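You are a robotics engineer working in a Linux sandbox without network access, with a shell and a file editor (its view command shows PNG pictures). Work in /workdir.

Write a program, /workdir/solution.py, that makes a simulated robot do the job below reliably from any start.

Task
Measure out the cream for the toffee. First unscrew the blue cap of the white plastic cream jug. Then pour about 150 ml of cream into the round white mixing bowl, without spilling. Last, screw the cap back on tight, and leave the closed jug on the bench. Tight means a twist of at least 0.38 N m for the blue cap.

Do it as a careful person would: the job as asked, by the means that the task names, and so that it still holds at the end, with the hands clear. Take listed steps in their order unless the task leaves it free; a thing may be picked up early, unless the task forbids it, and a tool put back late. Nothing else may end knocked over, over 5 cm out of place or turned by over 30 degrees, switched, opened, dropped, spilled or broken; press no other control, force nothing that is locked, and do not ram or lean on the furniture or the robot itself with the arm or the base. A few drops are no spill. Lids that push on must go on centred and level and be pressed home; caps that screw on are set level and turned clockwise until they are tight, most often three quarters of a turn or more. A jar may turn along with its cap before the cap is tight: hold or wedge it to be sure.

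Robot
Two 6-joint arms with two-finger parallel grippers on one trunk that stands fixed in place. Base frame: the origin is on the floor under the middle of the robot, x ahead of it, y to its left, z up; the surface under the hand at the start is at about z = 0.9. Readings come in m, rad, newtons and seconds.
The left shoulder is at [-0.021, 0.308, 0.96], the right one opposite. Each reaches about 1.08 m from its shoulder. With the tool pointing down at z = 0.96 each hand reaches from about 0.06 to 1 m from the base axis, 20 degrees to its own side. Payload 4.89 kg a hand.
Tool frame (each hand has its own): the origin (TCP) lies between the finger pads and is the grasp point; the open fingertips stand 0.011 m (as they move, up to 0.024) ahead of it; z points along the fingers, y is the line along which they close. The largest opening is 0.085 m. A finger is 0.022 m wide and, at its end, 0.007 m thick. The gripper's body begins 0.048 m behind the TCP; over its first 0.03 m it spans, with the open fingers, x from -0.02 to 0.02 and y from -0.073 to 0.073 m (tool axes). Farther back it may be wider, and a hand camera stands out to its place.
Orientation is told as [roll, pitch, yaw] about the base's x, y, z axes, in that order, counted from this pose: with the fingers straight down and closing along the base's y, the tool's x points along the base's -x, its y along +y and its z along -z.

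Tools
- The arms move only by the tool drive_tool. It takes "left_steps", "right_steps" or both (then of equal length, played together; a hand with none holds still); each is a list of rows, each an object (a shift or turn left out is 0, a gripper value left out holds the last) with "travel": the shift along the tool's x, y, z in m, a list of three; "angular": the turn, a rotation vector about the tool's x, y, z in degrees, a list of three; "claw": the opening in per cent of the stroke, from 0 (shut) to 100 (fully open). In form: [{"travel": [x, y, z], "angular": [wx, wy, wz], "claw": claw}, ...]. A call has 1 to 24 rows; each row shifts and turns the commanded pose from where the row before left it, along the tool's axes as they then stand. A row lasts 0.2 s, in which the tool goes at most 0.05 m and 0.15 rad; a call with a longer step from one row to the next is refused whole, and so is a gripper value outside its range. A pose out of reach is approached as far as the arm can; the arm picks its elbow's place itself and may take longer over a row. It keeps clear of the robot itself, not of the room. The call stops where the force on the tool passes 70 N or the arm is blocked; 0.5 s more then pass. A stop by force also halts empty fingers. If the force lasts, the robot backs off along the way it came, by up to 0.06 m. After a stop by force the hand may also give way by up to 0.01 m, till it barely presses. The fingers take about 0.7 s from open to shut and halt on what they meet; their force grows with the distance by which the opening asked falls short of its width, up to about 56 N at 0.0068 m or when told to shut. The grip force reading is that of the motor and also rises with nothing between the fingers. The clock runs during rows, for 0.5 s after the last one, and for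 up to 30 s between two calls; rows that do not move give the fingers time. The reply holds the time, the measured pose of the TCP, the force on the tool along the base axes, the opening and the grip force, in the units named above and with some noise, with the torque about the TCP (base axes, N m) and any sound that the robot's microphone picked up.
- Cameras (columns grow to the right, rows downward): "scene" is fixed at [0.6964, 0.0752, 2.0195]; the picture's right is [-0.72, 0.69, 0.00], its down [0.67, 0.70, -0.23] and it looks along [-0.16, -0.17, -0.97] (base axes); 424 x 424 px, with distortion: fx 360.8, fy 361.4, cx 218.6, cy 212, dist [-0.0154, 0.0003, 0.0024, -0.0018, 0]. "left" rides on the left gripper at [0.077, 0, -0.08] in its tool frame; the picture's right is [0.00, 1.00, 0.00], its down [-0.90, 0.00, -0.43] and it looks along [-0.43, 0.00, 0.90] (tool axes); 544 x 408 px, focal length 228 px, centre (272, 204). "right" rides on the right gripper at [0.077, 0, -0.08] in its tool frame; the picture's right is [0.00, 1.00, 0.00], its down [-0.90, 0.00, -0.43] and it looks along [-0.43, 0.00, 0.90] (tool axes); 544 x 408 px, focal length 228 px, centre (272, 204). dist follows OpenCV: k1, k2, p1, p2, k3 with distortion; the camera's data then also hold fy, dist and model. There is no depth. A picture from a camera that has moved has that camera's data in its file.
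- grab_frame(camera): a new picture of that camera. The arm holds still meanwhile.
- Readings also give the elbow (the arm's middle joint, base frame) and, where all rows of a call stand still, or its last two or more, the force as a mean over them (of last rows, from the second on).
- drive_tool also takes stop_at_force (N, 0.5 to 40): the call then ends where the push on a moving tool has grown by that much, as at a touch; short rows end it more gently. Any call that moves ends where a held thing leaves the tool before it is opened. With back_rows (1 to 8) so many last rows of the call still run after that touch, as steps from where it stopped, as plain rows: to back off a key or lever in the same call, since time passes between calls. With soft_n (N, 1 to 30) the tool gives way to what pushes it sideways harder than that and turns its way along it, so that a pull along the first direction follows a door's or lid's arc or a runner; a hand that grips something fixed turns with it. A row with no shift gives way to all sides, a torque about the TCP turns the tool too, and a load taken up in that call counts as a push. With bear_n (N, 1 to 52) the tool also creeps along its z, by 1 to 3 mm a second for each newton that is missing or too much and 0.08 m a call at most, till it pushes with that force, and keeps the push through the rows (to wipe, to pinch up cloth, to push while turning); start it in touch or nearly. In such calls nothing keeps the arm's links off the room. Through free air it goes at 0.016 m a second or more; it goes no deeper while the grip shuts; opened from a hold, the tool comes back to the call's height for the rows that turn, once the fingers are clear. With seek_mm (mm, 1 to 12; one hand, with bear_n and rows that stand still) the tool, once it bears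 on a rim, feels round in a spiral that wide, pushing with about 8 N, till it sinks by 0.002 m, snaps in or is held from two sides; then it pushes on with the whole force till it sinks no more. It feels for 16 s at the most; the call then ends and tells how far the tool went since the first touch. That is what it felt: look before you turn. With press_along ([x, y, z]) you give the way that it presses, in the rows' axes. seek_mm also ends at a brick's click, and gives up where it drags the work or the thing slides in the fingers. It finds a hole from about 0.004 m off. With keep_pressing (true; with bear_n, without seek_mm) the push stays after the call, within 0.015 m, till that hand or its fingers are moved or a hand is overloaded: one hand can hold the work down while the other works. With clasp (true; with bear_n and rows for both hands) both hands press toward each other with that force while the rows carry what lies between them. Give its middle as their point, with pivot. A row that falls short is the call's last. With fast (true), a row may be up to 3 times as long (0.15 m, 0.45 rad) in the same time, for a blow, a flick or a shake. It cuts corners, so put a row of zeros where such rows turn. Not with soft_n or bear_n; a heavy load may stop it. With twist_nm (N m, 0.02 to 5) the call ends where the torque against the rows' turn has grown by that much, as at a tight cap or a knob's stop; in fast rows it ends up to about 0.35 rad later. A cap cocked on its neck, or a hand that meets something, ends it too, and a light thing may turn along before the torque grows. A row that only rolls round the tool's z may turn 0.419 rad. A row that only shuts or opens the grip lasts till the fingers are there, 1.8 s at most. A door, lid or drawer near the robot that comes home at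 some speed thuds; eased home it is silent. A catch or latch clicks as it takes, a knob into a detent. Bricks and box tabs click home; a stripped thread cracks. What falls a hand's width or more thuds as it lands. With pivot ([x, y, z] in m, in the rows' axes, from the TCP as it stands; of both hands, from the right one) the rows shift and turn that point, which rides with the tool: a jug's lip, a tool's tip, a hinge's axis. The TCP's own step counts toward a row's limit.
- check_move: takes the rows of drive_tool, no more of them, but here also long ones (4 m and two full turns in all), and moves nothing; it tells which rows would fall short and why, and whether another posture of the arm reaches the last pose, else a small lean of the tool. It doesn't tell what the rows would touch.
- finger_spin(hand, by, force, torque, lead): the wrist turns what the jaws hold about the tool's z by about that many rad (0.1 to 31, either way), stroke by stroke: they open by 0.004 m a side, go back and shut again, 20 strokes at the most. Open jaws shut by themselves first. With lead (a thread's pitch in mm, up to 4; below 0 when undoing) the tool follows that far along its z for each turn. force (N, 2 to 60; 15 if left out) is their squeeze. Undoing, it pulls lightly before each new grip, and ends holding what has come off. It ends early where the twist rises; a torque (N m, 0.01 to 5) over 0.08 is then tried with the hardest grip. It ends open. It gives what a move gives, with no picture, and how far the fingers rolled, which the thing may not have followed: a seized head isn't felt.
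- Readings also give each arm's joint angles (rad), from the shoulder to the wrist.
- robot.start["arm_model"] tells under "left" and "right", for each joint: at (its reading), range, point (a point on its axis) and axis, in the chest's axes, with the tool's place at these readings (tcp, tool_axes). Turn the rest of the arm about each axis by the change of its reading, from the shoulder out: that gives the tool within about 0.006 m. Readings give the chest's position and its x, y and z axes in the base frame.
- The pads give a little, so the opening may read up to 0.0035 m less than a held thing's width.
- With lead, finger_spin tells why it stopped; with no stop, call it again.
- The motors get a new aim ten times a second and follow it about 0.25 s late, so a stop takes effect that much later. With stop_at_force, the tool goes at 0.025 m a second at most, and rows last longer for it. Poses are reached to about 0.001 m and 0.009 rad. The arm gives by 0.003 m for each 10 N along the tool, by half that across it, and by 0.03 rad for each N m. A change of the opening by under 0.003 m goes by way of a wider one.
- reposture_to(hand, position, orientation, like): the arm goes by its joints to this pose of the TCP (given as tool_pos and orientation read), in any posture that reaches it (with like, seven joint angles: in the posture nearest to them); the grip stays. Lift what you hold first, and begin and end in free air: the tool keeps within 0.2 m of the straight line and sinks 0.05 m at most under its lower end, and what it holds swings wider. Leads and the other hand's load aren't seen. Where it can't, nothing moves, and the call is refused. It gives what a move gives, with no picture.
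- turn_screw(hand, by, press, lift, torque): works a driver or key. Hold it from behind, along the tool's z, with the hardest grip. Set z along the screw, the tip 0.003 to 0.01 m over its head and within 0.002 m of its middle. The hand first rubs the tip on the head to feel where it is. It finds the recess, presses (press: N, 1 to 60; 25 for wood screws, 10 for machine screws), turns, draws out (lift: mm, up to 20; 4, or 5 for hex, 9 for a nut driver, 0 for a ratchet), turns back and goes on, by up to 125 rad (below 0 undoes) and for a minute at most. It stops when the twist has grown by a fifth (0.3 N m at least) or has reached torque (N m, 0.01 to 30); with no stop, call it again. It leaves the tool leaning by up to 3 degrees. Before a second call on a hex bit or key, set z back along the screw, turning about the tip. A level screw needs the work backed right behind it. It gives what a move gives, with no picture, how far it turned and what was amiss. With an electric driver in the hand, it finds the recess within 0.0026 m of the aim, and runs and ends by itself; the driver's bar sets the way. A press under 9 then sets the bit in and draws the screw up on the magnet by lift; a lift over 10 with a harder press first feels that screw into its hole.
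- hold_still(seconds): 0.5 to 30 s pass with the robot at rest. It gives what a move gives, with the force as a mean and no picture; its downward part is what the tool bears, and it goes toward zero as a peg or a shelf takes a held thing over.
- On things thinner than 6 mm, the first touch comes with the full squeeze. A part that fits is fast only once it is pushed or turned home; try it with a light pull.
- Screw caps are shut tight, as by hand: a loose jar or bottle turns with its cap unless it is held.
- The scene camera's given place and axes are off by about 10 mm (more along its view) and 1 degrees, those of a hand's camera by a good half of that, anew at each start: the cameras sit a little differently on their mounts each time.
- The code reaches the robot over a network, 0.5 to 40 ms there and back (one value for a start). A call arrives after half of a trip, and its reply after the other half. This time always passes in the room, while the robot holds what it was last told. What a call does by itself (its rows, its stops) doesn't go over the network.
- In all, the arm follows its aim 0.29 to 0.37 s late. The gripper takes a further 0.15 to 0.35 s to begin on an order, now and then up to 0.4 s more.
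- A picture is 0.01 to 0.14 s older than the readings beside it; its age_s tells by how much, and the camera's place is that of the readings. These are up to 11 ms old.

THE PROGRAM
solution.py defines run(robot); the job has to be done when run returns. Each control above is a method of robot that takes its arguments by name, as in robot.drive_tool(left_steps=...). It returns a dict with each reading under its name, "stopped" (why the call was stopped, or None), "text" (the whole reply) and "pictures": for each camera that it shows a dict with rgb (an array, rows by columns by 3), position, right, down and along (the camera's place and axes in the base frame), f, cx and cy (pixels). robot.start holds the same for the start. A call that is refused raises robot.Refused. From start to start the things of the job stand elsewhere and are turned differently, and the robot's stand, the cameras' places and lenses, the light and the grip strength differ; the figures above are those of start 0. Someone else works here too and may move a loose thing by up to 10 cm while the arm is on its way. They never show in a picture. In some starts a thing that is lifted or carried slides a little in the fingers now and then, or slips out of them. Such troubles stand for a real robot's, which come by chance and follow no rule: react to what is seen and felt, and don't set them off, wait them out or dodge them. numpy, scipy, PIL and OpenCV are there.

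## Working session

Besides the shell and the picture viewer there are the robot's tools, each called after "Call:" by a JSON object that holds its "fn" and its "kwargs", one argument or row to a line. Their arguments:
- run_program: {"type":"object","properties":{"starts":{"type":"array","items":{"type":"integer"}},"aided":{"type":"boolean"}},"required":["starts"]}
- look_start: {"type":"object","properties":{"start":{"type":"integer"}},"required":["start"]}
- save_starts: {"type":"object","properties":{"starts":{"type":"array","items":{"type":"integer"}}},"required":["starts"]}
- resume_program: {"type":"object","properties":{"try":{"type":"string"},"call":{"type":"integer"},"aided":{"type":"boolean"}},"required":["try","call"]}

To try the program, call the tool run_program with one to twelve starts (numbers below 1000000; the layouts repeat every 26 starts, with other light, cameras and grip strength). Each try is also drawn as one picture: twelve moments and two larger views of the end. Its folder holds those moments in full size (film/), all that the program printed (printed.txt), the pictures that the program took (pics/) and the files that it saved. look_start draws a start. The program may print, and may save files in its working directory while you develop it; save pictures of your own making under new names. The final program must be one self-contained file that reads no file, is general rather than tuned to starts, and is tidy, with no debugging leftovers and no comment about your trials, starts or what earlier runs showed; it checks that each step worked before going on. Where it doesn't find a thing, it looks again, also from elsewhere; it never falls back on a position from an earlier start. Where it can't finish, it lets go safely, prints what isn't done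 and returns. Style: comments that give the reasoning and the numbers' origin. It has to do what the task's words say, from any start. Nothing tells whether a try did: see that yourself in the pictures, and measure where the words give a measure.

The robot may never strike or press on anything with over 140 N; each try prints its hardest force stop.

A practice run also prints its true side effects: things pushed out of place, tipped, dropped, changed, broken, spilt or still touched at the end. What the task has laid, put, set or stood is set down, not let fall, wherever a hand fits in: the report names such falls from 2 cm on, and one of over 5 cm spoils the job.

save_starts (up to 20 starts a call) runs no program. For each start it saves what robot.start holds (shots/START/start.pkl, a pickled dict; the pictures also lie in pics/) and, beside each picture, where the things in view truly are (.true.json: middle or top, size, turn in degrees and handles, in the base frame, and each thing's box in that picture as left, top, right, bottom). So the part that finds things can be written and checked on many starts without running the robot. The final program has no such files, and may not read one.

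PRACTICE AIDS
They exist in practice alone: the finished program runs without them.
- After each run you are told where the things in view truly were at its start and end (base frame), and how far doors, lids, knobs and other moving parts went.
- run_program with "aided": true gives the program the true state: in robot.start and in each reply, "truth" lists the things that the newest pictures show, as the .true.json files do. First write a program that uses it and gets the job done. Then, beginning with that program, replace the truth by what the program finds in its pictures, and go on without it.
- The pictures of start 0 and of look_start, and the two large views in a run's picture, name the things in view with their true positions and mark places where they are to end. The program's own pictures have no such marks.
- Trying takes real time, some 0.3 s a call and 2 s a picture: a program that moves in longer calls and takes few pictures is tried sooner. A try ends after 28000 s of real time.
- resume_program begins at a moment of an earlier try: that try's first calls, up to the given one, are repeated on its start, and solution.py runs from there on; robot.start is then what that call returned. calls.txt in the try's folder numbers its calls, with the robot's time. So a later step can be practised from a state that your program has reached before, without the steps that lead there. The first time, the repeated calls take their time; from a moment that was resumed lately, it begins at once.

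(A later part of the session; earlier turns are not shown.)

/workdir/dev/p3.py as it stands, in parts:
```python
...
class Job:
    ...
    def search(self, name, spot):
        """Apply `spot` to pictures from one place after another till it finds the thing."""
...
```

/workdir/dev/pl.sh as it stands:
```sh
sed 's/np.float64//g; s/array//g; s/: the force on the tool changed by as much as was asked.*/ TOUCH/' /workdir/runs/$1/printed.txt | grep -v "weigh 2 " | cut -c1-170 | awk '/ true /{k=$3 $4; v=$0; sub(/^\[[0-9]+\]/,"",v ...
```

```bash
cd /workdir; cat dev/p1.py
```

```text
import cv2
import numpy as np
from scipy import ndimage, optimize
from scipy.spatial.transform import Rotation, Slerp

UP = np.array([0.0, 0.0, 1.0])
TOOL_DOWN = np.diag([-1.0, 1.0, -1.0])      # the tool's axes at orientation [0, 0, 0]
OTHER = {"left": "right", "right": "left"}
BENCH_Z = 0.9

# The jug (m), measured in its own frame: origin under the neck, x toward the handle. Each level
# is a rounded rectangle |x|^n + |y / 0.8|^n = h^n with the half length h listed here.
JUG_LEVELS = [0.0, 0.002, 0.008, 0.115, 0.128, 0.14, 0.152, 0.162, 0.19, 0.2, 0.212, 0.222, 0.248]
JUG_HALF = [0.044, 0.052, 0.055, 0.055, 0.053, 0.048, 0.041, 0.038, 0.0355, 0.033, 0.025, 0.018, 0.017]
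JUG_ASPECT, JUG_POWER, JUG_HEIGHT = 0.8, 3.5, 0.248
HANDLE_LINE = [(0.02, 0.218), (0.036, 0.215), (0.052, 0.208), (0.061, 0.193), (0.068, 0.174),
               (0.068, 0.155), (0.066, 0.135), (0.055, 0.117)]           # (x, z) of its middle
HANDLE_RADIUS = 0.008
CAP_RADIUS, CAP_HEIGHT = 0.0211, 0.014
CAP_ON_JUG = BENCH_Z + 0.244                # height of the cap's middle when it is tight
CAP_ON_BENCH = BENCH_Z + CAP_HEIGHT / 2
BOWL_RADIUS, BOWL_HEIGHT, SCALE_HEIGHT = 0.096, 0.129, 0.078
# Edges of an open finger as the hand's camera sees them (tool frame, mm): six of the pad, one of its link.
FINGER_EDGES = np.array([
    [(11, 49.5, -23), (11, 49.5, 10.7)], [(11, 49.5, 10.7), (11, 42.5, 10.7)], [(11, 42.5, 10.7), (-11, 42.5, 10.7)],
    [(-11, 42.5, 10.7), (-11, 42.5, -23)], [(11, 43.9, 10.7), (11, 43.9, -23)], [(11, 44, -24.3), (11, 49.5, -24.3)],
    [(13, 44.5, -28.5), (13, 33, -41)]])


def unit(v):
    return v / np.linalg.norm(v, axis=-1, keepdims=True)


def turn(vector):
    return Rotation.from_rotvec(vector.reshape(-1, 3)).as_matrix().reshape(*vector.shape, 3)


def turn_vector(matrix):
    return Rotation.from_matrix(matrix).as_rotvec()


def heading(angle):
    return np.stack([np.cos(angle), np.sin(angle), np.zeros_like(angle)], -1)


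def wrap(angle):
    return (angle + np.pi) % (2 * np.pi) - np.pi


def at_height(point, z):
    return np.array([point[0], point[1], z])


def lattice(reach, step, depth=0.0):
    """Shifts on a grid, up to `reach` either way in x and y and `depth` in z."""
    axes = [np.arange(-round(r / step), round(r / step) + 1) * step for r in (reach, reach, depth)]
    return np.stack(np.meshgrid(*axes), -1).reshape(-1, 3)


class View:
    """A picture with its camera, and the direction of the edges in it."""

    def __init__(self, picture):
        self.rgb = np.asarray(picture["rgb"], np.float32)
        self.eye = np.array(picture["position"], float)
        self.axes = np.array([picture["right"], picture["down"], picture["along"]], float)
        self.focal = np.array([picture["f"], picture.get("fy", picture["f"])])
        self.centre = np.array([picture["cx"], picture["cy"]]) - 0.5
        self.dist = np.array(picture.get("dist", np.zeros(5)), float)
        # Edges are kept as twice their angle, so it is all one which side is the brighter, and
        # with a strength that levels off just above the picture's grain, so that a faint edge of
        # the white jug on a highlight counts as much as a hard one.
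        soft = cv2.GaussianBlur(self.rgb, (0, 0), 1.0)
        gx, gy = (cv2.Sobel(soft, cv2.CV_32F, a, 1 - a) / 8 for a in (1, 0))
        power = (gx * gx + gy * gy).sum(2)
        grain = max(2.0, 6 * np.percentile(power, 25))
        self.edges = np.dstack([(gx * gx - gy * gy).sum(2), (2 * gx * gy).sum(2)]) / (power + grain)[..., None]
        self.free = np.ones(power.shape, np.float32)

    def distort(self, flat):
        k1, k2, p1, p2, k3 = self.dist
        x, y = flat[..., 0], flat[..., 1]
        r = x * x + y * y
        gain = 1 + r * (k1 + r * (k2 + r * k3))
        return np.stack([x * gain + 2 * p1 * x * y + p2 * (r + 2 * x * x),
                         y * gain + 2 * p2 * x * y + p1 * (r + 2 * y * y)], -1)

    def project(self, points):
        local = (points - self.eye) @ self.axes.T
        flat = np.clip(local[..., :2] / np.maximum(local[..., 2:], 1e-3), -2, 2)
        return (self.distort(flat) if self.dist.any() else flat) * self.focal + self.centre

    def ray(self, pixels):
        flat = (pixels - self.centre) / self.focal
        ideal = flat
        for _ in range(4):
            ideal = ideal + flat - self.distort(ideal)
        return unit(np.concatenate([ideal, np.ones_like(ideal[..., :1])], -1) @ self.axes)

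    def sample(self, image, points):
        """The image's values at a 2-d array of points in space; zero outside the picture."""
        return cv2.remap(image, self.project(points).astype(np.float32), None, cv2.INTER_LINEAR)

    def hide(self, balls, radii):
        """Leave out of every match what these balls (the robot's own parts) cover."""
        for ball, radius in zip(balls, radii):
            sight = unit(ball - self.eye)
            if sight @ self.axes[2] > 0.3 and np.linalg.norm(ball - self.eye) > 2 * radius:
                ring = ball + radius * unit(np.cross(sight, COMPASS @ self.axes[:2]))
                cv2.fillConvexPoly(self.free, cv2.convexHull(self.project(ring).astype(np.int32)), 0)
        self.edges *= self.free[..., None]

    def match(self, points, tangents, shifts, blur=0.0):
        """For each shift of a curve in space, how well edges run along it: 1 all round, 0 by chance.

        Up to half of the curve may be hidden at no cost.
        """
        edges = cv2.GaussianBlur(self.edges, (0, 0), blur) if blur else self.edges
        field = np.dstack([edges, self.free])
        a, b = unit(self.project(points + 1e-3 * tangents) - self.project(points) + 1e-9).T
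        scores = []
        for i in range(0, len(shifts), 2000):
            seen = self.sample(field, shifts[i:i + 2000, None] + points)
            agreement = seen[..., 0] @ (b * b - a * a) - seen[..., 1] @ (2 * a * b)
            scores.append(agreement / np.maximum(seen[..., 2].sum(1), len(points) / 2))
        return np.concatenate(scores)


def mount_error(view, tcp, axes):
    """Where a hand camera truly sits, less where it is said to (its own axes), from the open fingers.

    Their edges have to lie on edges, the pads' faces on something dark, and the pads' sides, which
    catch the light, on something lighter. The mount's half degree of tilt is left: it is absorbed
    at the pads, and makes only 1 mm at 0.1 m beyond them.
    """
    def both(points):
        return np.vstack([points, points * [1, -1, 1]]) / 1000 @ axes.T

    outline = both(np.vstack([np.linspace(a, b, 14)[1:-1] for a, b in FINGER_EDGES]))
    tangents = unit(both(np.repeat(FINGER_EDGES[:, 1] - FINGER_EDGES[:, 0], 12, 0)))
    far_face, face, side = (both(np.linspace((x, y, -21), (x, y, 8), 8)) for x, y in ((-8, 42.5), (7, 42.5), (11, 46.8)))
    light = np.log((view.rgb.mean(2) + 5) / (np.median(view.rgb) + 5))
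    best = np.zeros(3)
    for reach, step in ((0.018, 0.0012), (0.0018, 0.0003)):
        errors = best + lattice(reach, step, 2 * reach)
        shifts = tcp - errors @ view.axes
        fits = view.match(tcp + outline, tangents, shifts - tcp, blur=1.5)
        a, b, c = (np.vstack([view.sample(light, part[:, None] + line) for part in np.array_split(shifts, 4)])
                   for line in (far_face, face, side))
        scores = fits + (np.clip(c - b, -0.4, 0.4) - np.clip(a, -0.4, 0)).mean(1)
        best = errors[scores.argmax()]
    return best, fits[scores.argmax()]


def circle(radius, count):
    angles = np.linspace(0, 2 * np.pi, count, endpoint=False)
    return radius * heading(angles), heading(angles + np.pi / 2)


CAP_EDGES = np.vstack([circle(CAP_RADIUS, 90)[0] + s * CAP_HEIGHT / 2 * UP for s in (-1, 1)])
COMPASS = circle(1.0, 64)[0][:, :2]


def blue_patches(view):
    """The outline (px) of each deep blue patch: where its colour ends on rays from its middle.

    The arms' pale blue covers have nearly as much green as blue, and so drop out.
    """
    red, green, blue = np.moveaxis(cv2.GaussianBlur(view.rgb, (0, 0), 0.7), 2, 0)
    depth = blue - (red + green) / 2
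    labels, _ = ndimage.label((depth > 35) & (blue > 1.25 * green) & (blue > 1.5 * red))
    steps = np.arange(0, 100, 0.1)
    patches = []
    for label in 1 + np.flatnonzero(np.bincount(labels.ravel())[1:] >= 40):
        middle = np.argwhere(labels == label).mean(0)[::-1]
        colour = cv2.remap(depth, (middle + steps[:, None, None] * COMPASS).astype(np.float32), None, cv2.INTER_LINEAR)
        # Shade dims the colour gently; at the outline it more than halves within three pixels.
        outside = colour[30:] < np.maximum(0.45 * colour[:-30], 15)
        patches.append(middle + steps[30 + outside.argmax(0), None] * COMPASS)
    return patches


def fit_cap(view, patch, z=None, level=True):
    """The cap that best gives a patch's outline: its middle, its lean (a turn), the misfit in radii.

    Its size tells how far away it is. So does a known height z, but only from above; so that is
    not imposed but weighed in, a millimetre as three pixels. Stretches of the outline that are far
    off count for little: there the cap is hidden, or runs into something else that is blue.
    """
    radius = np.median(np.linalg.norm(patch - patch.mean(0), axis=1))

    def unpack(v):
        return v[:3], np.zeros(3) if level else at_height(v[3:], 0)

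    def beyond(v):
        middle, lean = unpack(v)
        reach = (view.project(middle + CAP_EDGES @ turn(lean).T) @ COMPASS.T).max(0)
        return (patch @ COMPASS.T - reach).max(1)

    def misfit(v, far):
        return np.append(far * np.tanh(beyond(v) / far), 0 if z is None else 3000 * (v[2] - z))

    best = [*(view.eye + view.ray(patch.mean(0)) * view.focal[0] * CAP_RADIUS / radius), 0, 0]
    for far in (1000.0, radius, 3.0, 1.2):      # px; what counts as far off shrinks as the fit closes in
        best = optimize.least_squares(misfit, best, x_scale=[1e-3] * 3 + [0.03] * 2, args=(far,), max_nfev=30).x
    return *unpack(best), np.sqrt(np.mean(beyond(best) ** 2) + misfit(best, 1)[-1] ** 2 / len(patch)) / radius


def fit_bowl(view, near, reach):
    """The middle of the bowl's rim within `reach` of a point and at its height, and how well it fits."""
    rim, tangents = circle(BOWL_RADIUS, 90)
    inside = np.vstack([0.4 * rim[::6], 0.8 * rim[::3]])
    white = (view.rgb.min(2) > np.median(view.rgb.min(2))) * view.free
    for shifts in (lattice(reach, 0.003), lattice(0.004, 0.001)):
        scores = view.match(near + rim, tangents, shifts)
        if reach > 2 * BOWL_RADIUS:     # a wide search takes in the pan, which is as round but not white inside
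            shares = [view.sample(white, near + part[:, None] + inside).mean(1) for part in np.array_split(shifts, 4)]
            scores *= np.minimum(np.concatenate(shares) / 0.6, 1)
        near = near + shifts[scores.argmax()]
    return near, scores.max()


def jug_excess(points):
    """How far points (jug frame) lie outside the jug's body, sideways; below zero inside."""
    x, y, z = np.moveaxis(points, -1, 0)
    size = (abs(x) ** JUG_POWER + abs(y / JUG_ASPECT) ** JUG_POWER) ** (1 / JUG_POWER)
    return size - np.interp(z, JUG_LEVELS, JUG_HALF, left=0, right=0)


def jug_surface():
    """Points and normals of the body on a grid of level by angle, and of the handle's middle line."""
    levels = np.linspace(0, JUG_HEIGHT, 100)
    ring = heading(np.linspace(0, 2 * np.pi, 121))
    ring = ring / np.linalg.norm(ring, JUG_POWER, axis=1, keepdims=True) * [1, JUG_ASPECT, 0]
    body = np.interp(levels, JUG_LEVELS, JUG_HALF)[:, None, None] * ring + levels[:, None, None] * UP
    normals = unit(np.cross(np.gradient(body, axis=1), np.gradient(body, axis=0)))
    knots = np.insert(np.array(HANDLE_LINE), 1, 0, axis=1)
    handle = np.vstack([np.linspace(a, b, 8, endpoint=False) for a, b in zip(knots, knots[1:])])
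    return body, normals, handle


JUG_BODY, JUG_NORMALS, JUG_HANDLE = jug_surface()


def jug_outline(eye, place, yaw, capped):
    """The edges that an upright jug shows to a camera: points and tangents in the base frame."""
    spin = turn(yaw * UP)
    eye = (eye - place) @ spin
    # The body's outline is where its surface turns away from the camera.
    facing = ((eye - JUG_BODY) * JUG_NORMALS).sum(2) > 0
    grazing = np.zeros_like(facing)
    grazing[1:] |= facing[1:] != facing[:-1]
    grazing[:, 1:] |= facing[:, 1:] != facing[:, :-1]
    along = unit(np.gradient(JUG_HANDLE, axis=0))
    across = HANDLE_RADIUS * unit(np.cross(along, eye - JUG_HANDLE))
    points = [JUG_BODY[grazing], JUG_HANDLE + across, JUG_HANDLE - across]
    tangents = [unit(np.cross(JUG_NORMALS[grazing], eye - JUG_BODY[grazing])), along, along]
    if not capped:
        points.append(JUG_BODY[-1])
        tangents.append(unit(np.gradient(JUG_BODY[-1], axis=0)))
    points, tangents = np.vstack(points), np.vstack(tangents)
    # Drop what the body or the cap hides, and thin the rest to an even spacing as it is seen.
    sight = unit(eye - points)
    seen = jug_excess(points[:, None] + sight[:, None] * np.linspace(0, 0.25, 26)[:, None]).min(1) > -0.001
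    at_top = points + sight * (JUG_HEIGHT - points[:, 2:]) / sight[:, 2:]
    if capped:
        seen &= np.hypot(at_top[:, 0], at_top[:, 1]) > CAP_RADIUS + 0.002
    keep = np.flatnonzero(seen)[np.unique(np.round(at_top[seen] / 0.002), axis=0, return_index=True)[1]]
    return place + points[keep] @ spin.T, tangents[keep] @ spin.T


def fit_jug(view, place, reach, capped, yaw=None):
    """Place and yaw of the jug within `reach` of a place (and 30 degrees of a yaw), and how well it fits."""
    first_turns = np.arange(-180, 180, 10) if yaw is None else np.arange(-30, 31, 10)
    place, yaw, score = at_height(place, BENCH_Z), yaw or 0.0, 0.0
    stages = ((lattice(reach, 0.004), first_turns, 1.0),
              (lattice(0.006, 0.0015), np.arange(-12, 13, 4), 0.0),
              (lattice(0.002, 0.0005), np.arange(-3, 4), 0.0))
    for shifts, turns, blur in stages:
        yaws = yaw + np.radians(turns)
        scores = np.array([view.match(*jug_outline(view.eye, place, a, capped), shifts, blur) for a in yaws])
        i, j = np.unravel_index(scores.argmax(), scores.shape)
        place, yaw, score = place + shifts[j], wrap(yaws[i]), scores[i, j]
    return place, yaw, score
```

```bash
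cd /workdir; sh dev/pl.sh 027_start23 | head -190; ls runs/027_start23 runs/027_start23/film
```

```text
[0]     true cream jug [0.566, -0.24, 1.024] 163.000 0
[0]     true blue cap [0.576, -0.243, 1.144] 163.000 0
[0] mount left [-0.0009 -0.0102  0.0108] 0.521
[0] mount right [-0.0051  0.0021 -0.0021] 0.583
[6] bowl [0.635 0.178 1.107] [0.635 0.178 1.107] 0.945
[6] spot_cap [(([ 0.5659, -0.2305,  1.144 ]), (0.012))]
[6] spot_jug [ 0.5634 -0.232   0.9   ] 2.810 0.577 [0.5771]
[6] plan right 0.287 0.039 [ 75.  20. 174.]
[6] plan left 1.635 0.081 [150.  20.  87.]
[12] spot_cap [(([ 0.5759, -0.2411,  1.1437]), (0.019))]
[12] check_jug [ 0.5759 -0.2411  1.1437] [ 0.5764 -0.2416  0.9   ] 166.000 0.687 was [ 0.5634 -0.232   0.9   ] 161.000
[35] set_down 10.275 [-0.1452  0.      0.    ]
[38]   STOP drive_tool stopped in row 11 (right hand) TOUCH
[42]     true cream jug [0.526, -0.125, 1.024] -23.000 0
[42]     true blue cap [0.516, -0.121, 1.144] -23.000 0
[42] spot_cap [(([ 0.5152, -0.1218,  1.1438]), (0.019))]
[42] check_jug [ 0.5152 -0.1218  1.1438] [ 0.5147 -0.1233  0.9   ] -20.000 0.717 was [ 0.5158 -0.1218  0.9   ] -20.439
[48] spot_cap [(([ 0.5152, -0.1218,  1.1437]), (0.024))]
[48] check_jug [ 0.5152 -0.1218  1.1437] [ 0.5147 -0.1228  0.9   ] -21.000 0.711 was [ 0.5152 -0.1218  0.9   ] -20.000
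[58]     true cream jug [0.526, -0.126, 1.024] -23.000 0
[58]     true blue cap [0.516, -0.122, 1.144] -23.000 0
[58] spot_cap [(([ 0.5152, -0.1221,  1.1439]), (0.018))]
[58] check_jug [ 0.5152 -0.1221  1.1439] [ 0.5152 -0.1226  0.9   ] -22.000 0.603 was [ 0.5152 -0.1218  0.9   ] -21.000
[58] measure_cap [ 0.5153 -0.1217  1.143 ] [0. 0. 0.] 0.016
[86]   STOP finger_spin it has come off its thread and is still held -5.061
[95]     true cream jug [0.524, -0.125, 1.024] -23.000 0
[95]     true blue cap [0.405, -0.183, 1.251] 157.000 0
[95] check_bowl scene [0.635 0.178 1.107] 0.945
[118] pour plan 0.003 [0.6159 0.0803 1.1768]
[122]   STOP drive_tool stopped in row 9 (left hand) TOUCH
pour: the jug no longer hangs in the left hand
[133]     true cream jug [0.537, -0.163, 1.024] -19.000 0
[133]     true blue cap [0.307, -0.221, 1.312] 102.000 17
[133] spot_jug [ 0.5135 -0.149   0.9   ] -0.279 0.653 [0.3737 0.3767 0.3796 0.4146 0.6528]
[166]     true blue cap [0.514, -0.151, 1.226] 167.000 1
[166] check_jug [ 0.5135 -0.149   0.9   ] [ 0.526 -0.16   0.9  ] -18.000 0.714 was [ 0.5135 -0.149   0.9   ] -16.000
[166] plan left 0.569 0.105 [ 0.  0. -7.]
[173]     true blue cap [0.304, -0.222, 1.321] 102.000 17
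[173] check_jug [ 0.526 -0.16   0.9  ] [ 0.5265 -0.1585  0.9   ] -16.000 0.697 was [ 0.526 -0.16   0.9  ] -18.000
[187] set_down 10.200 [0.3657 1.0971 0.    ]
[191]   STOP drive_tool stopped in row 11 (left hand) TOUCH
[200]     true cream jug [0.521, -0.125, 1.024] -26.000 0
[200]     true blue cap [0.513, -0.121, 1.227] 167.000 0
[200] check_jug [ 0.5137 -0.1216  0.9   ] [ 0.5107 -0.1216  0.9   ] -25.000 0.683 was [ 0.5137 -0.1216  0.9   ] -22.975
[206] check_jug [ 0.5107 -0.1216  0.9   ] [ 0.5102 -0.1226  0.9   ] -24.000 0.697 was [ 0.5107 -0.1216  0.9   ] -25.000
[216]     true cream jug [0.521, -0.127, 1.024] -27.000 0
[216] check_jug [ 0.5102 -0.1226  0.9   ] [ 0.5112 -0.1221  0.9   ] -27.000 0.572 was [ 0.5102 -0.1226  0.9   ] -24.000
[219]     true cream jug [0.521, -0.126, 1.024] -27.000 0
[219]     true blue cap [0.406, -0.183, 1.258] 167.000 0
[219] check_bowl scene [0.635 0.178 1.107] 0.944
[221] pour plan 0.003 [0.6175 0.0804 1.1777]
[225]   STOP drive_tool stopped in row 10 (left hand) TOUCH
pour: the jug no longer hangs in the left hand
[236]     true cream jug [0.551, -0.192, 1.024] -7.000 0
[236]     true blue cap [0.304, -0.222, 1.322] 101.000 17
[236] spot_jug [ 0.5275 -0.18    0.9   ] -0.070 0.644 [0.3803 0.3821 0.4182 0.5938 0.6444]
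[236] plan left 0.720 0.092 [  0.  20. -21.]
[271]     true blue cap [0.27, -0.251, 1.325] 102.000 18
[271] check_jug [ 0.5275 -0.18    0.9   ] [ 0.5405 -0.1885  0.9   ] -8.000 0.810 was [ 0.5275 -0.18    0.9   ] -4.000
pour: the jug did not come up with the hand
[286]     true cream jug [0.547, -0.19, 1.024] -7.000 0
[286]     true blue cap [0.304, -0.222, 1.322] 101.000 18
[286] spot_jug [ 0.5235 -0.1785  0.9   ] -0.105 0.639 [0.3852 0.393  0.4254 0.6329 0.6394]
[286] plan left 0.720 0.095 [  0.  20. -19.]
[320]     true blue cap [0.274, -0.223, 1.32] 102.000 17
[320] check_jug [ 0.5235 -0.1785  0.9   ] [ 0.5365 -0.187   0.9   ] -8.000 0.781 was [ 0.5235 -0.1785  0.9   ] -6.000
[336] set_down 10.275 [ 0.5083 -0.6535  0.    ]
[338]   STOP drive_tool stopped in row 10 (left hand) TOUCH
[348]     true cream jug [0.523, -0.126, 1.024] -26.000 0
[348]     true blue cap [0.514, -0.122, 1.233] 167.000 0
[348] check_jug [ 0.5145 -0.1209  0.9   ] [ 0.5125 -0.1219  0.9   ] -25.000 0.698 was [ 0.5145 -0.1209  0.9   ] -26.950
[354] check_jug [ 0.5125 -0.1219  0.9   ] [ 0.513  -0.1224  0.9   ] -24.000 0.695 was [ 0.5125 -0.1219  0.9   ] -25.000
[362] check_jug [ 0.513  -0.1224  0.9   ] [ 0.5125 -0.1239  0.9   ] -23.000 0.579 was [ 0.513  -0.1224  0.9   ] -24.000
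[364]     true blue cap [0.404, -0.182, 1.261] 167.000 0
[364] check_bowl scene [0.634 0.178 1.107] 0.943
pour: the jug no longer hangs in the left hand
[379]     true cream jug [0.524, -0.127, 1.024] -25.000 0
[379]     true blue cap [0.304, -0.223, 1.324] 102.000 18
[379] spot_jug [ 0.5005 -0.112   0.9   ] -0.384 0.630 [0.3794 0.3904 0.4068 0.4458 0.6296]
[412]     true blue cap [0.5, -0.112, 1.233] 167.000 1
[412] check_jug [ 0.5005 -0.112   0.9   ] [ 0.513  -0.1235  0.9   ] -24.000 0.693 was [ 0.5005 -0.112   0.9   ] -22.000
[418]     true blue cap [0.5, -0.112, 1.234] 167.000 1
[418] check_jug [ 0.513  -0.1235  0.9   ] [ 0.513 -0.123  0.9  ] -24.000 0.684 was [ 0.513  -0.1235  0.9   ] -24.000
[427]     true cream jug [0.523, -0.128, 1.024] -25.000 0
[427] check_jug [ 0.513 -0.123  0.9  ] [ 0.5135 -0.124   0.9   ] -24.000 0.604 was [ 0.513 -0.123  0.9  ] -24.000
[430]     true cream jug [0.524, -0.128, 1.024] -25.000 0
[430]     true blue cap [0.407, -0.184, 1.265] 167.000 0
[430] check_bowl scene [0.635 0.178 1.107] 0.944
pour: the jug no longer hangs in the left hand
[447]     true cream jug [0.525, -0.129, 1.024] -24.000 0
[447]     true blue cap [0.301, -0.223, 1.325] 102.000 17
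[447] spot_jug [ 0.501  -0.1145  0.9   ] -0.384 0.641 [0.377  0.3864 0.4199 0.4537 0.6412]
[479]     true blue cap [0.502, -0.113, 1.238] 167.000 1
[479] check_jug [ 0.501  -0.1145  0.9   ] [ 0.5145 -0.126   0.9   ] -24.000 0.676 was [ 0.501  -0.1145  0.9   ] -22.000
[486]     true blue cap [0.502, -0.114, 1.238] 167.000 1
[486] check_jug [ 0.5145 -0.126   0.9   ] [ 0.5145 -0.1265  0.9   ] -21.000 0.676 was [ 0.5145 -0.126   0.9   ] -24.000
[495]     true cream jug [0.525, -0.131, 1.024] -25.000 0
[495]     true blue cap [0.502, -0.113, 1.238] 167.000 1
[495] check_jug [ 0.5145 -0.1265  0.9   ] [ 0.515  -0.1265  0.9   ] -25.000 0.584 was [ 0.5145 -0.1265  0.9   ] -21.000
[497]     true blue cap [0.404, -0.185, 1.261] 168.000 0
[497] check_bowl scene [0.635 0.178 1.107] 0.945
[500] pour plan 0.003 [0.6162 0.0794 1.1781]
[511]     true cream jug [0.623, 0.026, 1.152] -6.000 62
[511] check_bowl scene [0.635 0.18  1.107] 0.891
[606] weigh 15 146.867 est 147.434 3.385 surplus [-211.7468 -198.4498] lag 5.624 10.321
[624] set_down 8.955 [-0.5332  6.5315  0.    ]
[629]   STOP drive_tool stopped in row 14 (left hand) TOUCH
[634]     true cream jug [0.524, -0.127, 1.024] -24.000 0
[634]     true blue cap [0.513, -0.129, 1.234] 167.000 1
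[634] check_jug [ 0.515  -0.1265  0.9   ] [ 0.513 -0.123  0.9  ] -22.000 0.696 was [ 0.515  -0.1265  0.9   ] -25.000
[637]     true blue cap [0.514, -0.129, 1.234] 167.000 1
[637] check_jug [ 0.513 -0.123  0.9  ] [ 0.513  -0.1235  0.9   ] -24.000 0.715 was [ 0.513 -0.123  0.9  ] -22.000
[646]     true cream jug [0.524, -0.128, 1.024] -24.000 0
[646] check_jug [ 0.513  -0.1235  0.9   ] [ 0.513  -0.1245  0.9   ] -23.000 0.609 was [ 0.513  -0.1235  0.9   ] -24.000
[646] measure_cap [ 0.513  -0.1296  1.2326] [-0.0114 -0.0281  0.    ] 0.008
[652]   STOP drive_tool stopped in row 11 (right hand) TOUCH
[652] touch [0.0013 0.0003 0.0066]
[669] seek [-0.002  -0.0018  0.0051]
[686] seek [-0.0011 -0.001   0.005 ]
[703] seek [-0.0055 -0.0018  0.0057]
screw_on: the cap did not find the neck
[715]     true cream jug [0.522, -0.127, 1.024] -24.000 0
[715]     true blue cap [0.303, -0.226, 1.324] 102.000 18
[715] spot_jug [ 0.4975 -0.111   0.9   ] -0.367 0.640 [0.3748 0.3828 0.4156 0.4725 0.6395]
[748]     true blue cap [0.496, -0.111, 1.243] 167.000 0
[748] check_jug [ 0.4975 -0.111   0.9   ] [ 0.512  -0.1225  0.9   ] -23.000 0.661 was [ 0.4975 -0.111   0.9   ] -21.000
[755]     true blue cap [0.495, -0.112, 1.243] 167.000 0
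[755] check_jug [ 0.512  -0.1225  0.9   ] [ 0.5115 -0.1225  0.9   ] -23.000 0.675 was [ 0.512  -0.1225  0.9   ] -23.000
[764]     true cream jug [0.522, -0.127, 1.024] -25.000 0
[764]     true blue cap [0.495, -0.111, 1.243] 167.000 0
[764] check_jug [ 0.5115 -0.1225  0.9   ] [ 0.5125 -0.1225  0.9   ] -23.000 0.606 was [ 0.5115 -0.1225  0.9   ] -23.000
[764] measure_cap [ 0.4944 -0.1119  1.2419] [-0.0251  0.0008  0.    ] 0.007
[770]   STOP drive_tool stopped in row 9 (right hand) TOUCH
[770] touch [-0.0004  0.0006  0.0097]
[788] seek [-0.0037 -0.002   0.0099]
[804] seek [-0.005  -0.0019  0.0098]
[821] seek [-0.0022 -0.0045  0.0097]
screw_on: the cap did not find the neck
[834]     true cream jug [0.522, -0.126, 1.024] -24.000 0
[834]     true blue cap [0.3, -0.225, 1.331] 102.000 18
[834] spot_jug [ 0.4975 -0.111   0.9   ] -0.367 0.638 [0.3754 0.3803 0.4199 0.4809 0.6378]
[867]     true blue cap [0.498, -0.111, 1.238] 167.000 1
[867] check_jug [ 0.4975 -0.111   0.9   ] [ 0.512 -0.122  0.9  ] -23.000 0.723 was [ 0.4975 -0.111   0.9   ] -21.000
[873] check_jug [ 0.512 -0.122  0.9  ] [ 0.512 -0.122  0.9  ] -23.000 0.707 was [ 0.512 -0.122  0.9  ] -23.000
[881]     true cream jug [0.523, -0.126, 1.024] -24.000 0
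[881] check_jug [ 0.512 -0.122  0.9  ] [ 0.513 -0.122  0.9  ] -23.000 0.665 was [ 0.512 -0.122  0.9  ] -23.000
[881] measure_cap [ 0.4972 -0.1116  1.2364] [-0.0108  0.0032  0.    ] 0.009
[886]   STOP drive_tool stopped in row 7 (right hand) TOUCH
[886] touch [-0.     -0.0011  0.0134]
[904] seek [-0.0006 -0.0016  0.0132]
[920] seek [-0.0011  0.0003  0.0134]
[937] seek [-0.0054 -0.0056  0.0134]
screw_on: the cap did not find the neck
[949]     true cream jug [0.522, -0.125, 1.024] -23.000 0
[949]     true blue cap [0.3, -0.223, 1.342] 102.000 18
[949] spot_jug [ 0.4975 -0.11    0.9   ] -0.367 0.649 [0.3787 0.3821 0.4141 0.4878 0.6489]
[982]     true blue cap [0.495, -0.113, 1.253] 167.000 2
[982] check_jug [ 0.4975 -0.11    0.9   ] [ 0.512  -0.1215  0.9   ] -22.000 0.719 was [ 0.4975 -0.11    0.9   ] -21.000
[988]     true blue cap [0.495, -0.113, 1.253] 168.000 2
[988] check_jug [ 0.512  -0.1215  0.9   ] [ 0.512 -0.121  0.9  ] -23.000 0.716 was [ 0.512  -0.1215  0.9   ] -22.000
[998] check_jug [ 0.512 -0.121  0.9  ] [ 0.5125 -0.1215  0.9   ] -23.000 0.637 was [ 0.512 -0.121  0.9  ] -23.000
[998] measure_cap [ 0.4943 -0.1133  1.2511] [-0.026  -0.0256  0.    ] 0.101
screw_on: the cap is not to be seen
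[1008]     true cream jug [0.522, -0.126, 1.024] -23.000 0
[1008]     true blue cap [0.297, -0.222, 1.346] 101.000 17
[1008] spot_jug [ 0.498  -0.1105  0.9   ] -0.367 0.650 [0.3804 0.3839 0.4093 0.4969 0.6504]
[1041]     true blue cap [0.497, -0.111, 1.257] 166.000 0
[1041] check_jug [ 0.498  -0.1105  0.9   ] [ 0.5125 -0.1215  0.9   ] -22.000 0.711 was [ 0.498  -0.1105  0.9   ] -21.000
[1047]     true blue cap [0.498, -0.111, 1.257] 166.000 1
[1047] check_jug [ 0.5125 -0.1215  0.9   ] [ 0.512 -0.121  0.9  ] -23.000 0.705 was [ 0.5125 -0.1215  0.9   ] -22.000
[1057] check_jug [ 0.512 -0.121  0.9  ] [ 0.512  -0.1215  0.9   ] -23.000 0.602 was [ 0.512 -0.121  0.9  ] -23.000
[1057] measure_cap [ 0.4965 -0.1122  1.2556] [-0.025   0.0028  0.    ] 0.042
[1064]   STOP drive_tool stopped in row 5 (right hand) TOUCH
[1064] touch [-0.0016 -0.0015  0.0189]
[1073]   STOP drive_tool stopped in row 3 (right hand): it sank and bears again, or is held from two sides; the commanded pose is now t 
[1073] seek [-0.006  -0.0013  0.0324]
[1090] seek [-0.0079 -0.0011  0.0278]
[1107] seek [-0.0106 -0.0021  0.0279]
screw_on: the cap did not find the neck
[1120]     true cream jug [0.522, -0.127, 1.024] -24.000 0
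[1120]     true blue cap [0.299, -0.22, 1.345] 112.000 31
[1120] spot_jug [ 0.497  -0.1125  0.9   ] -0.349 0.646 [0.3787 0.3863 0.4107 0.4882 0.6456]
[1153]     true blue cap [0.492, -0.109, 1.253] 171.000 25
[1153] check_jug [ 0.497  -0.1125  0.9   ] [ 0.5115 -0.1225  0.9   ] -24.000 0.724 was [ 0.497  -0.1125  0.9   ] -20.000
[1158] check_jug [ 0.5115 -0.1225  0.9   ] [ 0.5115 -0.123   0.9   ] -24.000 0.716 was [ 0.5115 -0.1225  0.9   ] -24.000
[1166]     true cream jug [0.522, -0.128, 1.024] -24.000 0
[1166] check_jug [ 0.5115 -0.123   0.9   ] [ 0.511 -0.124  0.9  ] -22.000 0.615 was [ 0.5115 -0.123   0.9   ] -24.000
[1166] measure_cap [ 0.4929 -0.1074  1.248 ] [0.1196 0.3    0.    ] 0.033
[1173]   STOP drive_tool stopped in row 4 (right hand) TOUCH
[1173] touch [ 0.0001 -0.0004  0.0205]
runs/027_start23:
calls.txt
film
film.png
pics
printed.txt
solution.py
trace.txt

runs/027_start23/film:
00_0s.png
01_38s.png
02_95s.png
03_197s.png
04_316s.png
05_479s.png
06_638s.png
07_879s.png
08_1008s.png
09_1190s.png
10_1235s.png
11_1248s.png
```

```bash
cd /workdir; sh dev/pl.sh 027_start23 | sed -n 190,215p; python3 - <<'E'
import re
for l in open('runs/027_start23/trace.txt'):
    t=float(l.split()[0])
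    if 80<t<100 or 120<t<205 or 625<t<775:
        m=re.search(r"\('r', (.*?)\) ",l)
        print(l.split("('l'")[0][:70], m.group(1))
E
```

```text
[1173] touch [ 0.0001 -0.0004  0.0205]
[1190] seek [ 0.0044 -0.0086  0.0192]
[1207] seek [ 0.0067 -0.0087  0.0183]
[1219]   STOP drive_tool stopped in row 3 (right hand): it sank and bears again, or is held from two sides; the commanded pose is now t 
[1219] seek [ 0.0092 -0.0082  0.0197]
screw_on: the cap did not find the neck
[1234]     true cream jug [0.521, -0.128, 1.024] -24.000 0
[1234]     true blue cap [0.509, -0.123, 1.165] 159.000 68
[1234] spot_cap [(([ 0.4698, -0.1266,  0.907 ]), (0.23)), (([ 0.5016, -0.1112,  1.144 ]), (0.216))]
[1234] spot_cap [(([ 0.4698, -0.1266,  0.907 ]), (0.229)), (([ 0.5016, -0.1112,  1.144 ]), (0.215))]
[1234] spot_cap [(([ 0.7804, -0.0288,  0.907 ]), (1.183)), (([ 0.533 , -0.1119,  1.1441]), (0.089))]
[1234] spot_cap [(([ 0.5016, -0.1112,  1.144 ]), (0.216))]
[1234] spot_jug None None 0 []
[1234] spot_cap [(([ 0.5016, -0.1112,  1.144 ]), (0.216))]
[1234] spot_jug None None 0 []
[1234] spot_cap [(([ 0.5327, -0.112 ,  1.1441]), (0.087))]
[1234] spot_jug [ 0.5127 -0.122   0.9   ] -0.367 0.650 [0.6496]
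[1238] spot_cap [(([ 0.5198, -0.1041,  1.144 ]), (0.722))]
screw_on: the jug is not where it was
[1241] spot_cap [(([ 0.5015, -0.1112,  1.144 ]), (0.216))]
[1241] spot_jug None None 0 []
[1241] spot_cap [(([ 0.5016, -0.1112,  1.144 ]), (0.215))]
[1241] spot_jug None None 0 []
[1241] spot_cap [(([ 0.533 , -0.1116,  1.1441]), (0.09))]
[1241] spot_jug [ 0.513  -0.1211  0.9   ] -0.384 0.624 [0.6237]
[1245] spot_cap [(([ 0.5223, -0.1112,  1.144 ]), (0.696))]
85.7 finger_spin {'hand': 'right', 'by': -12, 'force': 50, 'torque': 1 [0.5128, -0.1206, 1.1602], [-0.005, -0.002, 3.053], [-0.4, 0.3, 0.5], [0.01, 0.01, 0.04], 0.0431
89.9 drive_tool {'right_steps': 18, 'stop_at_force': 20}  [0.5132, -0.1206, 1.1801], [-0.005, -0.002, 3.053], [-0.1, -0.2, -0.5], [0.0, 0.0, 0.01], 0.0431
91.3 drive_tool {'right_steps': 4}  [0.5125, -0.1209, 1.2294], [-0.005, -0.002, 3.053], [-0.9, 0.5, 0.1], [-0.02, -0.05, 0.01], 0.0431
95.3 drive_tool {'right_steps': 17}  [0.4051, -0.1824, 1.2596], [-0.002, -0.002, 1.14], [0.1, 0.0, 0.3], [0.01, -0.03, 0.03], 0.0431
97.0 drive_tool {'left_steps': 5}  [0.4054, -0.1824, 1.2596], [-0.002, -0.002, 1.14], [-0.5, -0.2, -0.6], [-0.02, 0.0, -0.03], 0.0431
98.0 hold_still {'seconds': 0.5}  [0.4054, -0.1824, 1.2596], [-0.002, -0.002, 1.14], [-0.29, -0.15, -0.16], [0.03, 0.0, -0.04], 0.0431
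121.8 drive_tool {'left_steps': 23, 'stop_at_force': 6}  [0.4053, -0.1822, 1.2597], [-0.002, -0.002, 1.14], [0.7, 0.1, -0.4], [0.01, 0.02, 0.0], 0.0431
123.3 hold_still {'seconds': 1}  [0.4051, -0.1824, 1.2597], [-0.002, -0.002, 1.14], [-0.01, -0.2, 0.01], [0.02, -0.01, -0.01], 0.0431
125.2 drive_tool {'left_steps': 1}  [0.4052, -0.1824, 1.2597], [-0.002, -0.002, 1.14], [-0.12, 0.09, -0.02], [0.02, 0.02, -0.03], 0.0431
128.0 drive_tool {'right_steps': 11}  [0.3057, -0.221, 1.32], [0.002, -0.295, 0.0], [-0.6, -0.4, 0.2], [0.0, 0.01, 0.03], 0.0424
130.2 drive_tool {'left_steps': 8}  [0.3057, -0.2208, 1.32], [0.002, -0.295, 0.0], [0.3, -0.6, 0.0], [0.01, 0.01, -0.02], 0.0424
133.3 drive_tool {'left_steps': 12}  [0.3058, -0.2209, 1.32], [0.002, -0.295, 0.0], [0.2, -0.2, -0.1], [-0.03, -0.01, 0.0], 0.0424
166.1 drive_tool {'right_steps': 11}  [0.5144, -0.1499, 1.228], [-0.004, -0.005, 1.133], [0.3, -0.6, 1.0], [0.01, 0.03, 0.01], 0.042
169.7 drive_tool {'right_steps': 11}  [0.3047, -0.2214, 1.3223], [-0.002, -0.298, 0.002], [-0.3, -0.5, 0.3], [0.0, 0.03, 0.02], 0.042
173.1 drive_tool {'left_steps': 14}  [0.3047, -0.2215, 1.3224], [-0.002, -0.298, 0.003], [-0.5, 0.2, -0.1], [-0.03, -0.02, -0.01], 0.042
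174.5 drive_tool {'left_steps': 3}  [0.3049, -0.2213, 1.3224], [-0.002, -0.298, 0.003], [0.0, -0.4, 0.5], [0.0, 0.06, -0.01], 0.042
176.9 drive_tool {'left_steps': 4, 'stop_at_force': 3}  [0.3049, -0.2214, 1.3224], [-0.002, -0.298, 0.003], [-0.2, 0.1, 0.4], [-0.02, -0.02, -0.01], 0.042
177.8 drive_tool {'left_steps': 2}  [0.3048, -0.2213, 1.3224], [-0.002, -0.298, 0.003], [0.2, 1.8, -0.1], [0.03, -0.02, -0.01], 0.042
179.4 drive_tool {'left_steps': 1}  [0.3049, -0.2214, 1.3224], [-0.002, -0.298, 0.003], [0.08, 0.25, -0.04], [0.02, -0.01, 0.02], 0.042
180.8 drive_tool {'left_steps': 4}  [0.3052, -0.2214, 1.3223], [-0.002, -0.298, 0.003], [0.2, -0.4, 0.2], [-0.03, -0.02, -0.02], 0.042
183.1 drive_tool {'left_steps': 3, 'stop_at_force': 4}  [0.3051, -0.2214, 1.3223], [-0.002, -0.298, 0.003], [1.3, -0.8, 0.3], [0.0, -0.03, 0.03], 0.042
184.1 hold_still {'seconds': 0.5}  [0.3051, -0.2214, 1.3223], [-0.002, -0.298, 0.003], [-0.17, 0.14, -0.08], [-0.01, -0.02, -0.05], 0.042
185.1 hold_still {'seconds': 0.5}  [0.3051, -0.2214, 1.3223], [-0.002, -0.298, 0.003], [0.2, 0.1, 0.0], [-0.03, -0.04, 0.01], 0.042
186.1 hold_still {'seconds': 0.5}  [0.3051, -0.2214, 1.3223], [-0.002, -0.298, 0.003], [0.03, 0.2, 0.02], [0.02, -0.01, -0.03], 0.042
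187.1 hold_still {'seconds': 0.5}  [0.3051, -0.2214, 1.3223], [-0.002, -0.298, 0.003], [-0.01, 0.08, 0.13], [0.0, -0.01, 0.01], 0.042
188.1 drive_tool {'left_steps': 2}  [0.3052, -0.2215, 1.3223], [-0.002, -0.298, 0.003], [0.7, 0.1, 0.2], [0.01, 0.0, -0.03], 0.042
190.7 drive_tool {'left_steps': 15, 'stop_at_force': 7.649999999999999 [0.3049, -0.2212, 1.3224], [-0.002, -0.298, 0.003], [-0.2, 0.3, -0.5], [-0.01, 0.0, -0.01], 0.042
192.3 drive_tool {'left_steps': 1}  [0.3049, -0.2214, 1.3224], [-0.002, -0.298, 0.003], [0.0, 0.01, -0.11], [0.01, 0.02, -0.02], 0.042
194.1 drive_tool {'left_steps': 6}  [0.3049, -0.2214, 1.3224], [-0.002, -0.298, 0.003], [-0.5, -0.1, -0.2], [-0.02, 0.03, -0.01], 0.042
197.2 drive_tool {'left_steps': 12}  [0.3049, -0.2212, 1.3224], [-0.002, -0.298, 0.003], [0.2, -0.5, -0.1], [0.03, 0.01, 0.02], 0.042
200.1 drive_tool {'right_steps': 11}  [0.513, -0.1194, 1.2284], [0.0, 0.005, 1.136], [0.4, -0.3, 0.1], [0.0, 0.0, -0.02], 0.042
625.3 drive_tool {'left_steps': 3}  [0.4047, -0.1839, 1.2556], [-0.002, 0.0, 1.143], [-0.2, 0.5, -0.3], [0.03, 0.0, -0.01], 0.042
628.6 drive_tool {'left_steps': 16, 'stop_at_force': 6.716250000000000 [0.4046, -0.1839, 1.2556], [-0.002, 0.0, 1.143], [0.1, 0.7, 0.2], [0.0, 0.0, -0.02], 0.042
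630.0 drive_tool {'left_steps': 1}  [0.4045, -0.1838, 1.2556], [-0.002, 0.0, 1.143], [-0.22, -0.12, -0.08], [0.01, 0.0, 0.0], 0.042
632.8 drive_tool {'left_steps': 11}  [0.4045, -0.1838, 1.2556], [-0.004, 0.0, 1.143], [0.6, -0.2, 1.3], [-0.02, -0.01, 0.02], 0.042
634.4 drive_tool {'right_steps': 5}  [0.514, -0.1275, 1.2285], [-0.002, -0.004, 1.132], [0.3, -0.1, 0.2], [0.01, -0.01, 0.0], 0.042
636.9 drive_tool {'left_steps': 5}  [0.5147, -0.1277, 1.2286], [-0.002, -0.004, 1.132], [-0.4, 0.0, -0.1], [-0.03, 0.02, 0.03], 0.042
638.5 drive_tool {'left_steps': 4}  [0.5147, -0.1276, 1.2285], [-0.002, -0.004, 1.132], [-0.3, 0.1, 0.3], [-0.04, -0.01, 0.0], 0.042
641.6 drive_tool {'left_steps': 5, 'stop_at_force': 3}  [0.5147, -0.1276, 1.2286], [-0.002, -0.004, 1.132], [0.0, -0.6, -0.8], [0.01, 0.0, 0.02], 0.042
642.6 drive_tool {'left_steps': 2}  [0.5147, -0.1276, 1.2285], [-0.002, -0.004, 1.132], [-0.3, 0.0, -0.4], [-0.03, 0.01, -0.02], 0.042
643.6 drive_tool {'left_steps': 2}  [0.5147, -0.1276, 1.2286], [-0.002, -0.004, 1.132], [0.3, -0.2, -0.1], [0.02, 0.01, -0.01], 0.042
645.5 drive_tool {'left_steps': 1}  [0.5147, -0.1275, 1.2286], [-0.002, -0.004, 1.132], [0.12, 0.0, -0.04], [0.01, 0.02, 0.01], 0.042
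647.4 drive_tool {'right_steps': 5}  [0.514, -0.1198, 1.1623], [-0.004, -0.004, 1.132], [0.1, 0.1, 0.0], [0.02, 0.01, 0.01], 0.042
648.4 drive_tool {'right_steps': 2}  [0.5147, -0.1238, 1.1634], [-0.002, -0.004, 1.132], [0.3, -0.5, -0.5], [0.01, 0.03, -0.02], 0.042
649.3 drive_tool {'right_steps': 2}  [0.5154, -0.1227, 1.1632], [-0.002, -0.004, 1.132], [-0.4, 0.3, 0.4], [-0.01, -0.01, 0.0], 0.042
652.1 drive_tool {'right_steps': 19, 'stop_at_force': 4}  [0.516, -0.1221, 1.1496], [-0.002, -0.004, 1.132], [-0.7, 0.8, 0.7], [0.02, 0.03, -0.02], 0.042
669.3 drive_tool {'right_steps': 3, 'bear_n': 8, 'seek_mm': 6}  [0.5127, -0.1242, 1.1481], [-0.017, -0.005, 1.1], [0.09, 0.85, 7.94], [-0.1, -0.18, -0.03], 0.042
686.1 drive_tool {'right_steps': 3, 'bear_n': 8, 'seek_mm': 6}  [0.5136, -0.1234, 1.148], [-0.016, -0.007, 1.077], [1.04, 0.44, 8.04], [-0.01, -0.13, 0.01], 0.042
702.9 drive_tool {'right_steps': 3, 'bear_n': 8, 'seek_mm': 6}  [0.5092, -0.1242, 1.1487], [-0.023, -0.009, 1.021], [0.46, 0.93, 8.0], [-0.09, -0.37, 0.04], 0.042
705.1 drive_tool {'left_steps': 1}  [0.5069, -0.1239, 1.1474], [-0.015, -0.005, 1.021], [3.95, -0.14, 8.08], [-0.05, -0.2, 0.02], 0.042
706.5 drive_tool {'right_steps': 4}  [0.5058, -0.1223, 1.2001], [-0.007, -0.003, 1.021], [-0.1, 0.7, 0.1], [0.01, 0.03, -0.05], 0.042
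709.2 drive_tool {'right_steps': 10}  [0.3059, -0.2259, 1.3188], [-0.002, -0.302, 0.002], [0.3, 0.3, -0.2], [-0.01, -0.02, 0.0], 0.042
712.0 drive_tool {'left_steps': 11}  [0.306, -0.2258, 1.3189], [-0.004, -0.302, 0.003], [-0.1, -0.3, 0.7], [0.01, 0.0, -0.01], 0.042
715.2 drive_tool {'left_steps': 13}  [0.306, -0.2258, 1.3189], [-0.003, -0.302, 0.005], [-0.3, 0.2, -0.1], [-0.02, 0.04, 0.0], 0.042
748.0 drive_tool {'right_steps': 11}  [0.4965, -0.1101, 1.2333], [0.002, 0.0, 1.13], [-0.1, -0.3, 0.3], [0.01, 0.02, 0.01], 0.042
754.6 drive_tool {'left_steps': 22}  [0.496, -0.1105, 1.2337], [0.0, 0.0, 1.135], [-0.4, -0.3, -0.2], [0.0, 0.01, 0.0], 0.042
756.2 drive_tool {'left_steps': 4}  [0.4961, -0.1104, 1.2336], [0.0, 0.0, 1.137], [-0.1, 0.0, -0.6], [-0.01, 0.0, 0.0], 0.042
759.4 drive_tool {'left_steps': 5, 'stop_at_force': 3}  [0.4961, -0.1103, 1.2336], [0.0, 0.0, 1.137], [-0.1, 0.1, -0.1], [0.03, -0.01, 0.0], 0.042
760.3 drive_tool {'left_steps': 2}  [0.4961, -0.1102, 1.2336], [0.0, 0.0, 1.137], [-0.4, 0.6, 0.0], [-0.03, 0.01, 0.02], 0.042
761.3 drive_tool {'left_steps': 2}  [0.496, -0.1103, 1.2336], [0.0, 0.0, 1.137], [-0.3, -0.1, 0.3], [-0.02, 0.02, 0.02], 0.042
762.3 drive_tool {'left_steps': 2}  [0.4961, -0.1103, 1.2336], [0.0, 0.0, 1.137], [-0.1, -0.4, -0.9], [-0.02, 0.0, 0.01], 0.042
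764.3 drive_tool {'left_steps': 1}  [0.496, -0.1102, 1.2336], [0.0, 0.0, 1.137], [0.17, -0.25, 0.06], [0.0, 0.03, 0.0], 0.042
766.1 drive_tool {'right_steps': 5}  [0.5153, -0.1206, 1.1585], [0.002, 0.0, 1.137], [-0.4, 0.1, 0.3], [0.0, 0.03, -0.01], 0.042
767.1 drive_tool {'right_steps': 2}  [0.5143, -0.1198, 1.1577], [0.0, 0.0, 1.137], [0.1, 0.6, 0.4], [0.0, -0.03, -0.01], 0.042
768.1 drive_tool {'right_steps': 2}  [0.5138, -0.1206, 1.1577], [0.0, 0.0, 1.137], [0.6, -0.5, 0.5], [0.0, 0.01, 0.02], 0.042
770.5 drive_tool {'right_steps': 18, 'stop_at_force': 4}  [0.5137, -0.1202, 1.1484], [0.0, 0.0, 1.137], [-0.2, 1.2, 0.8], [0.05, 0.02, -0.02], 0.042
```

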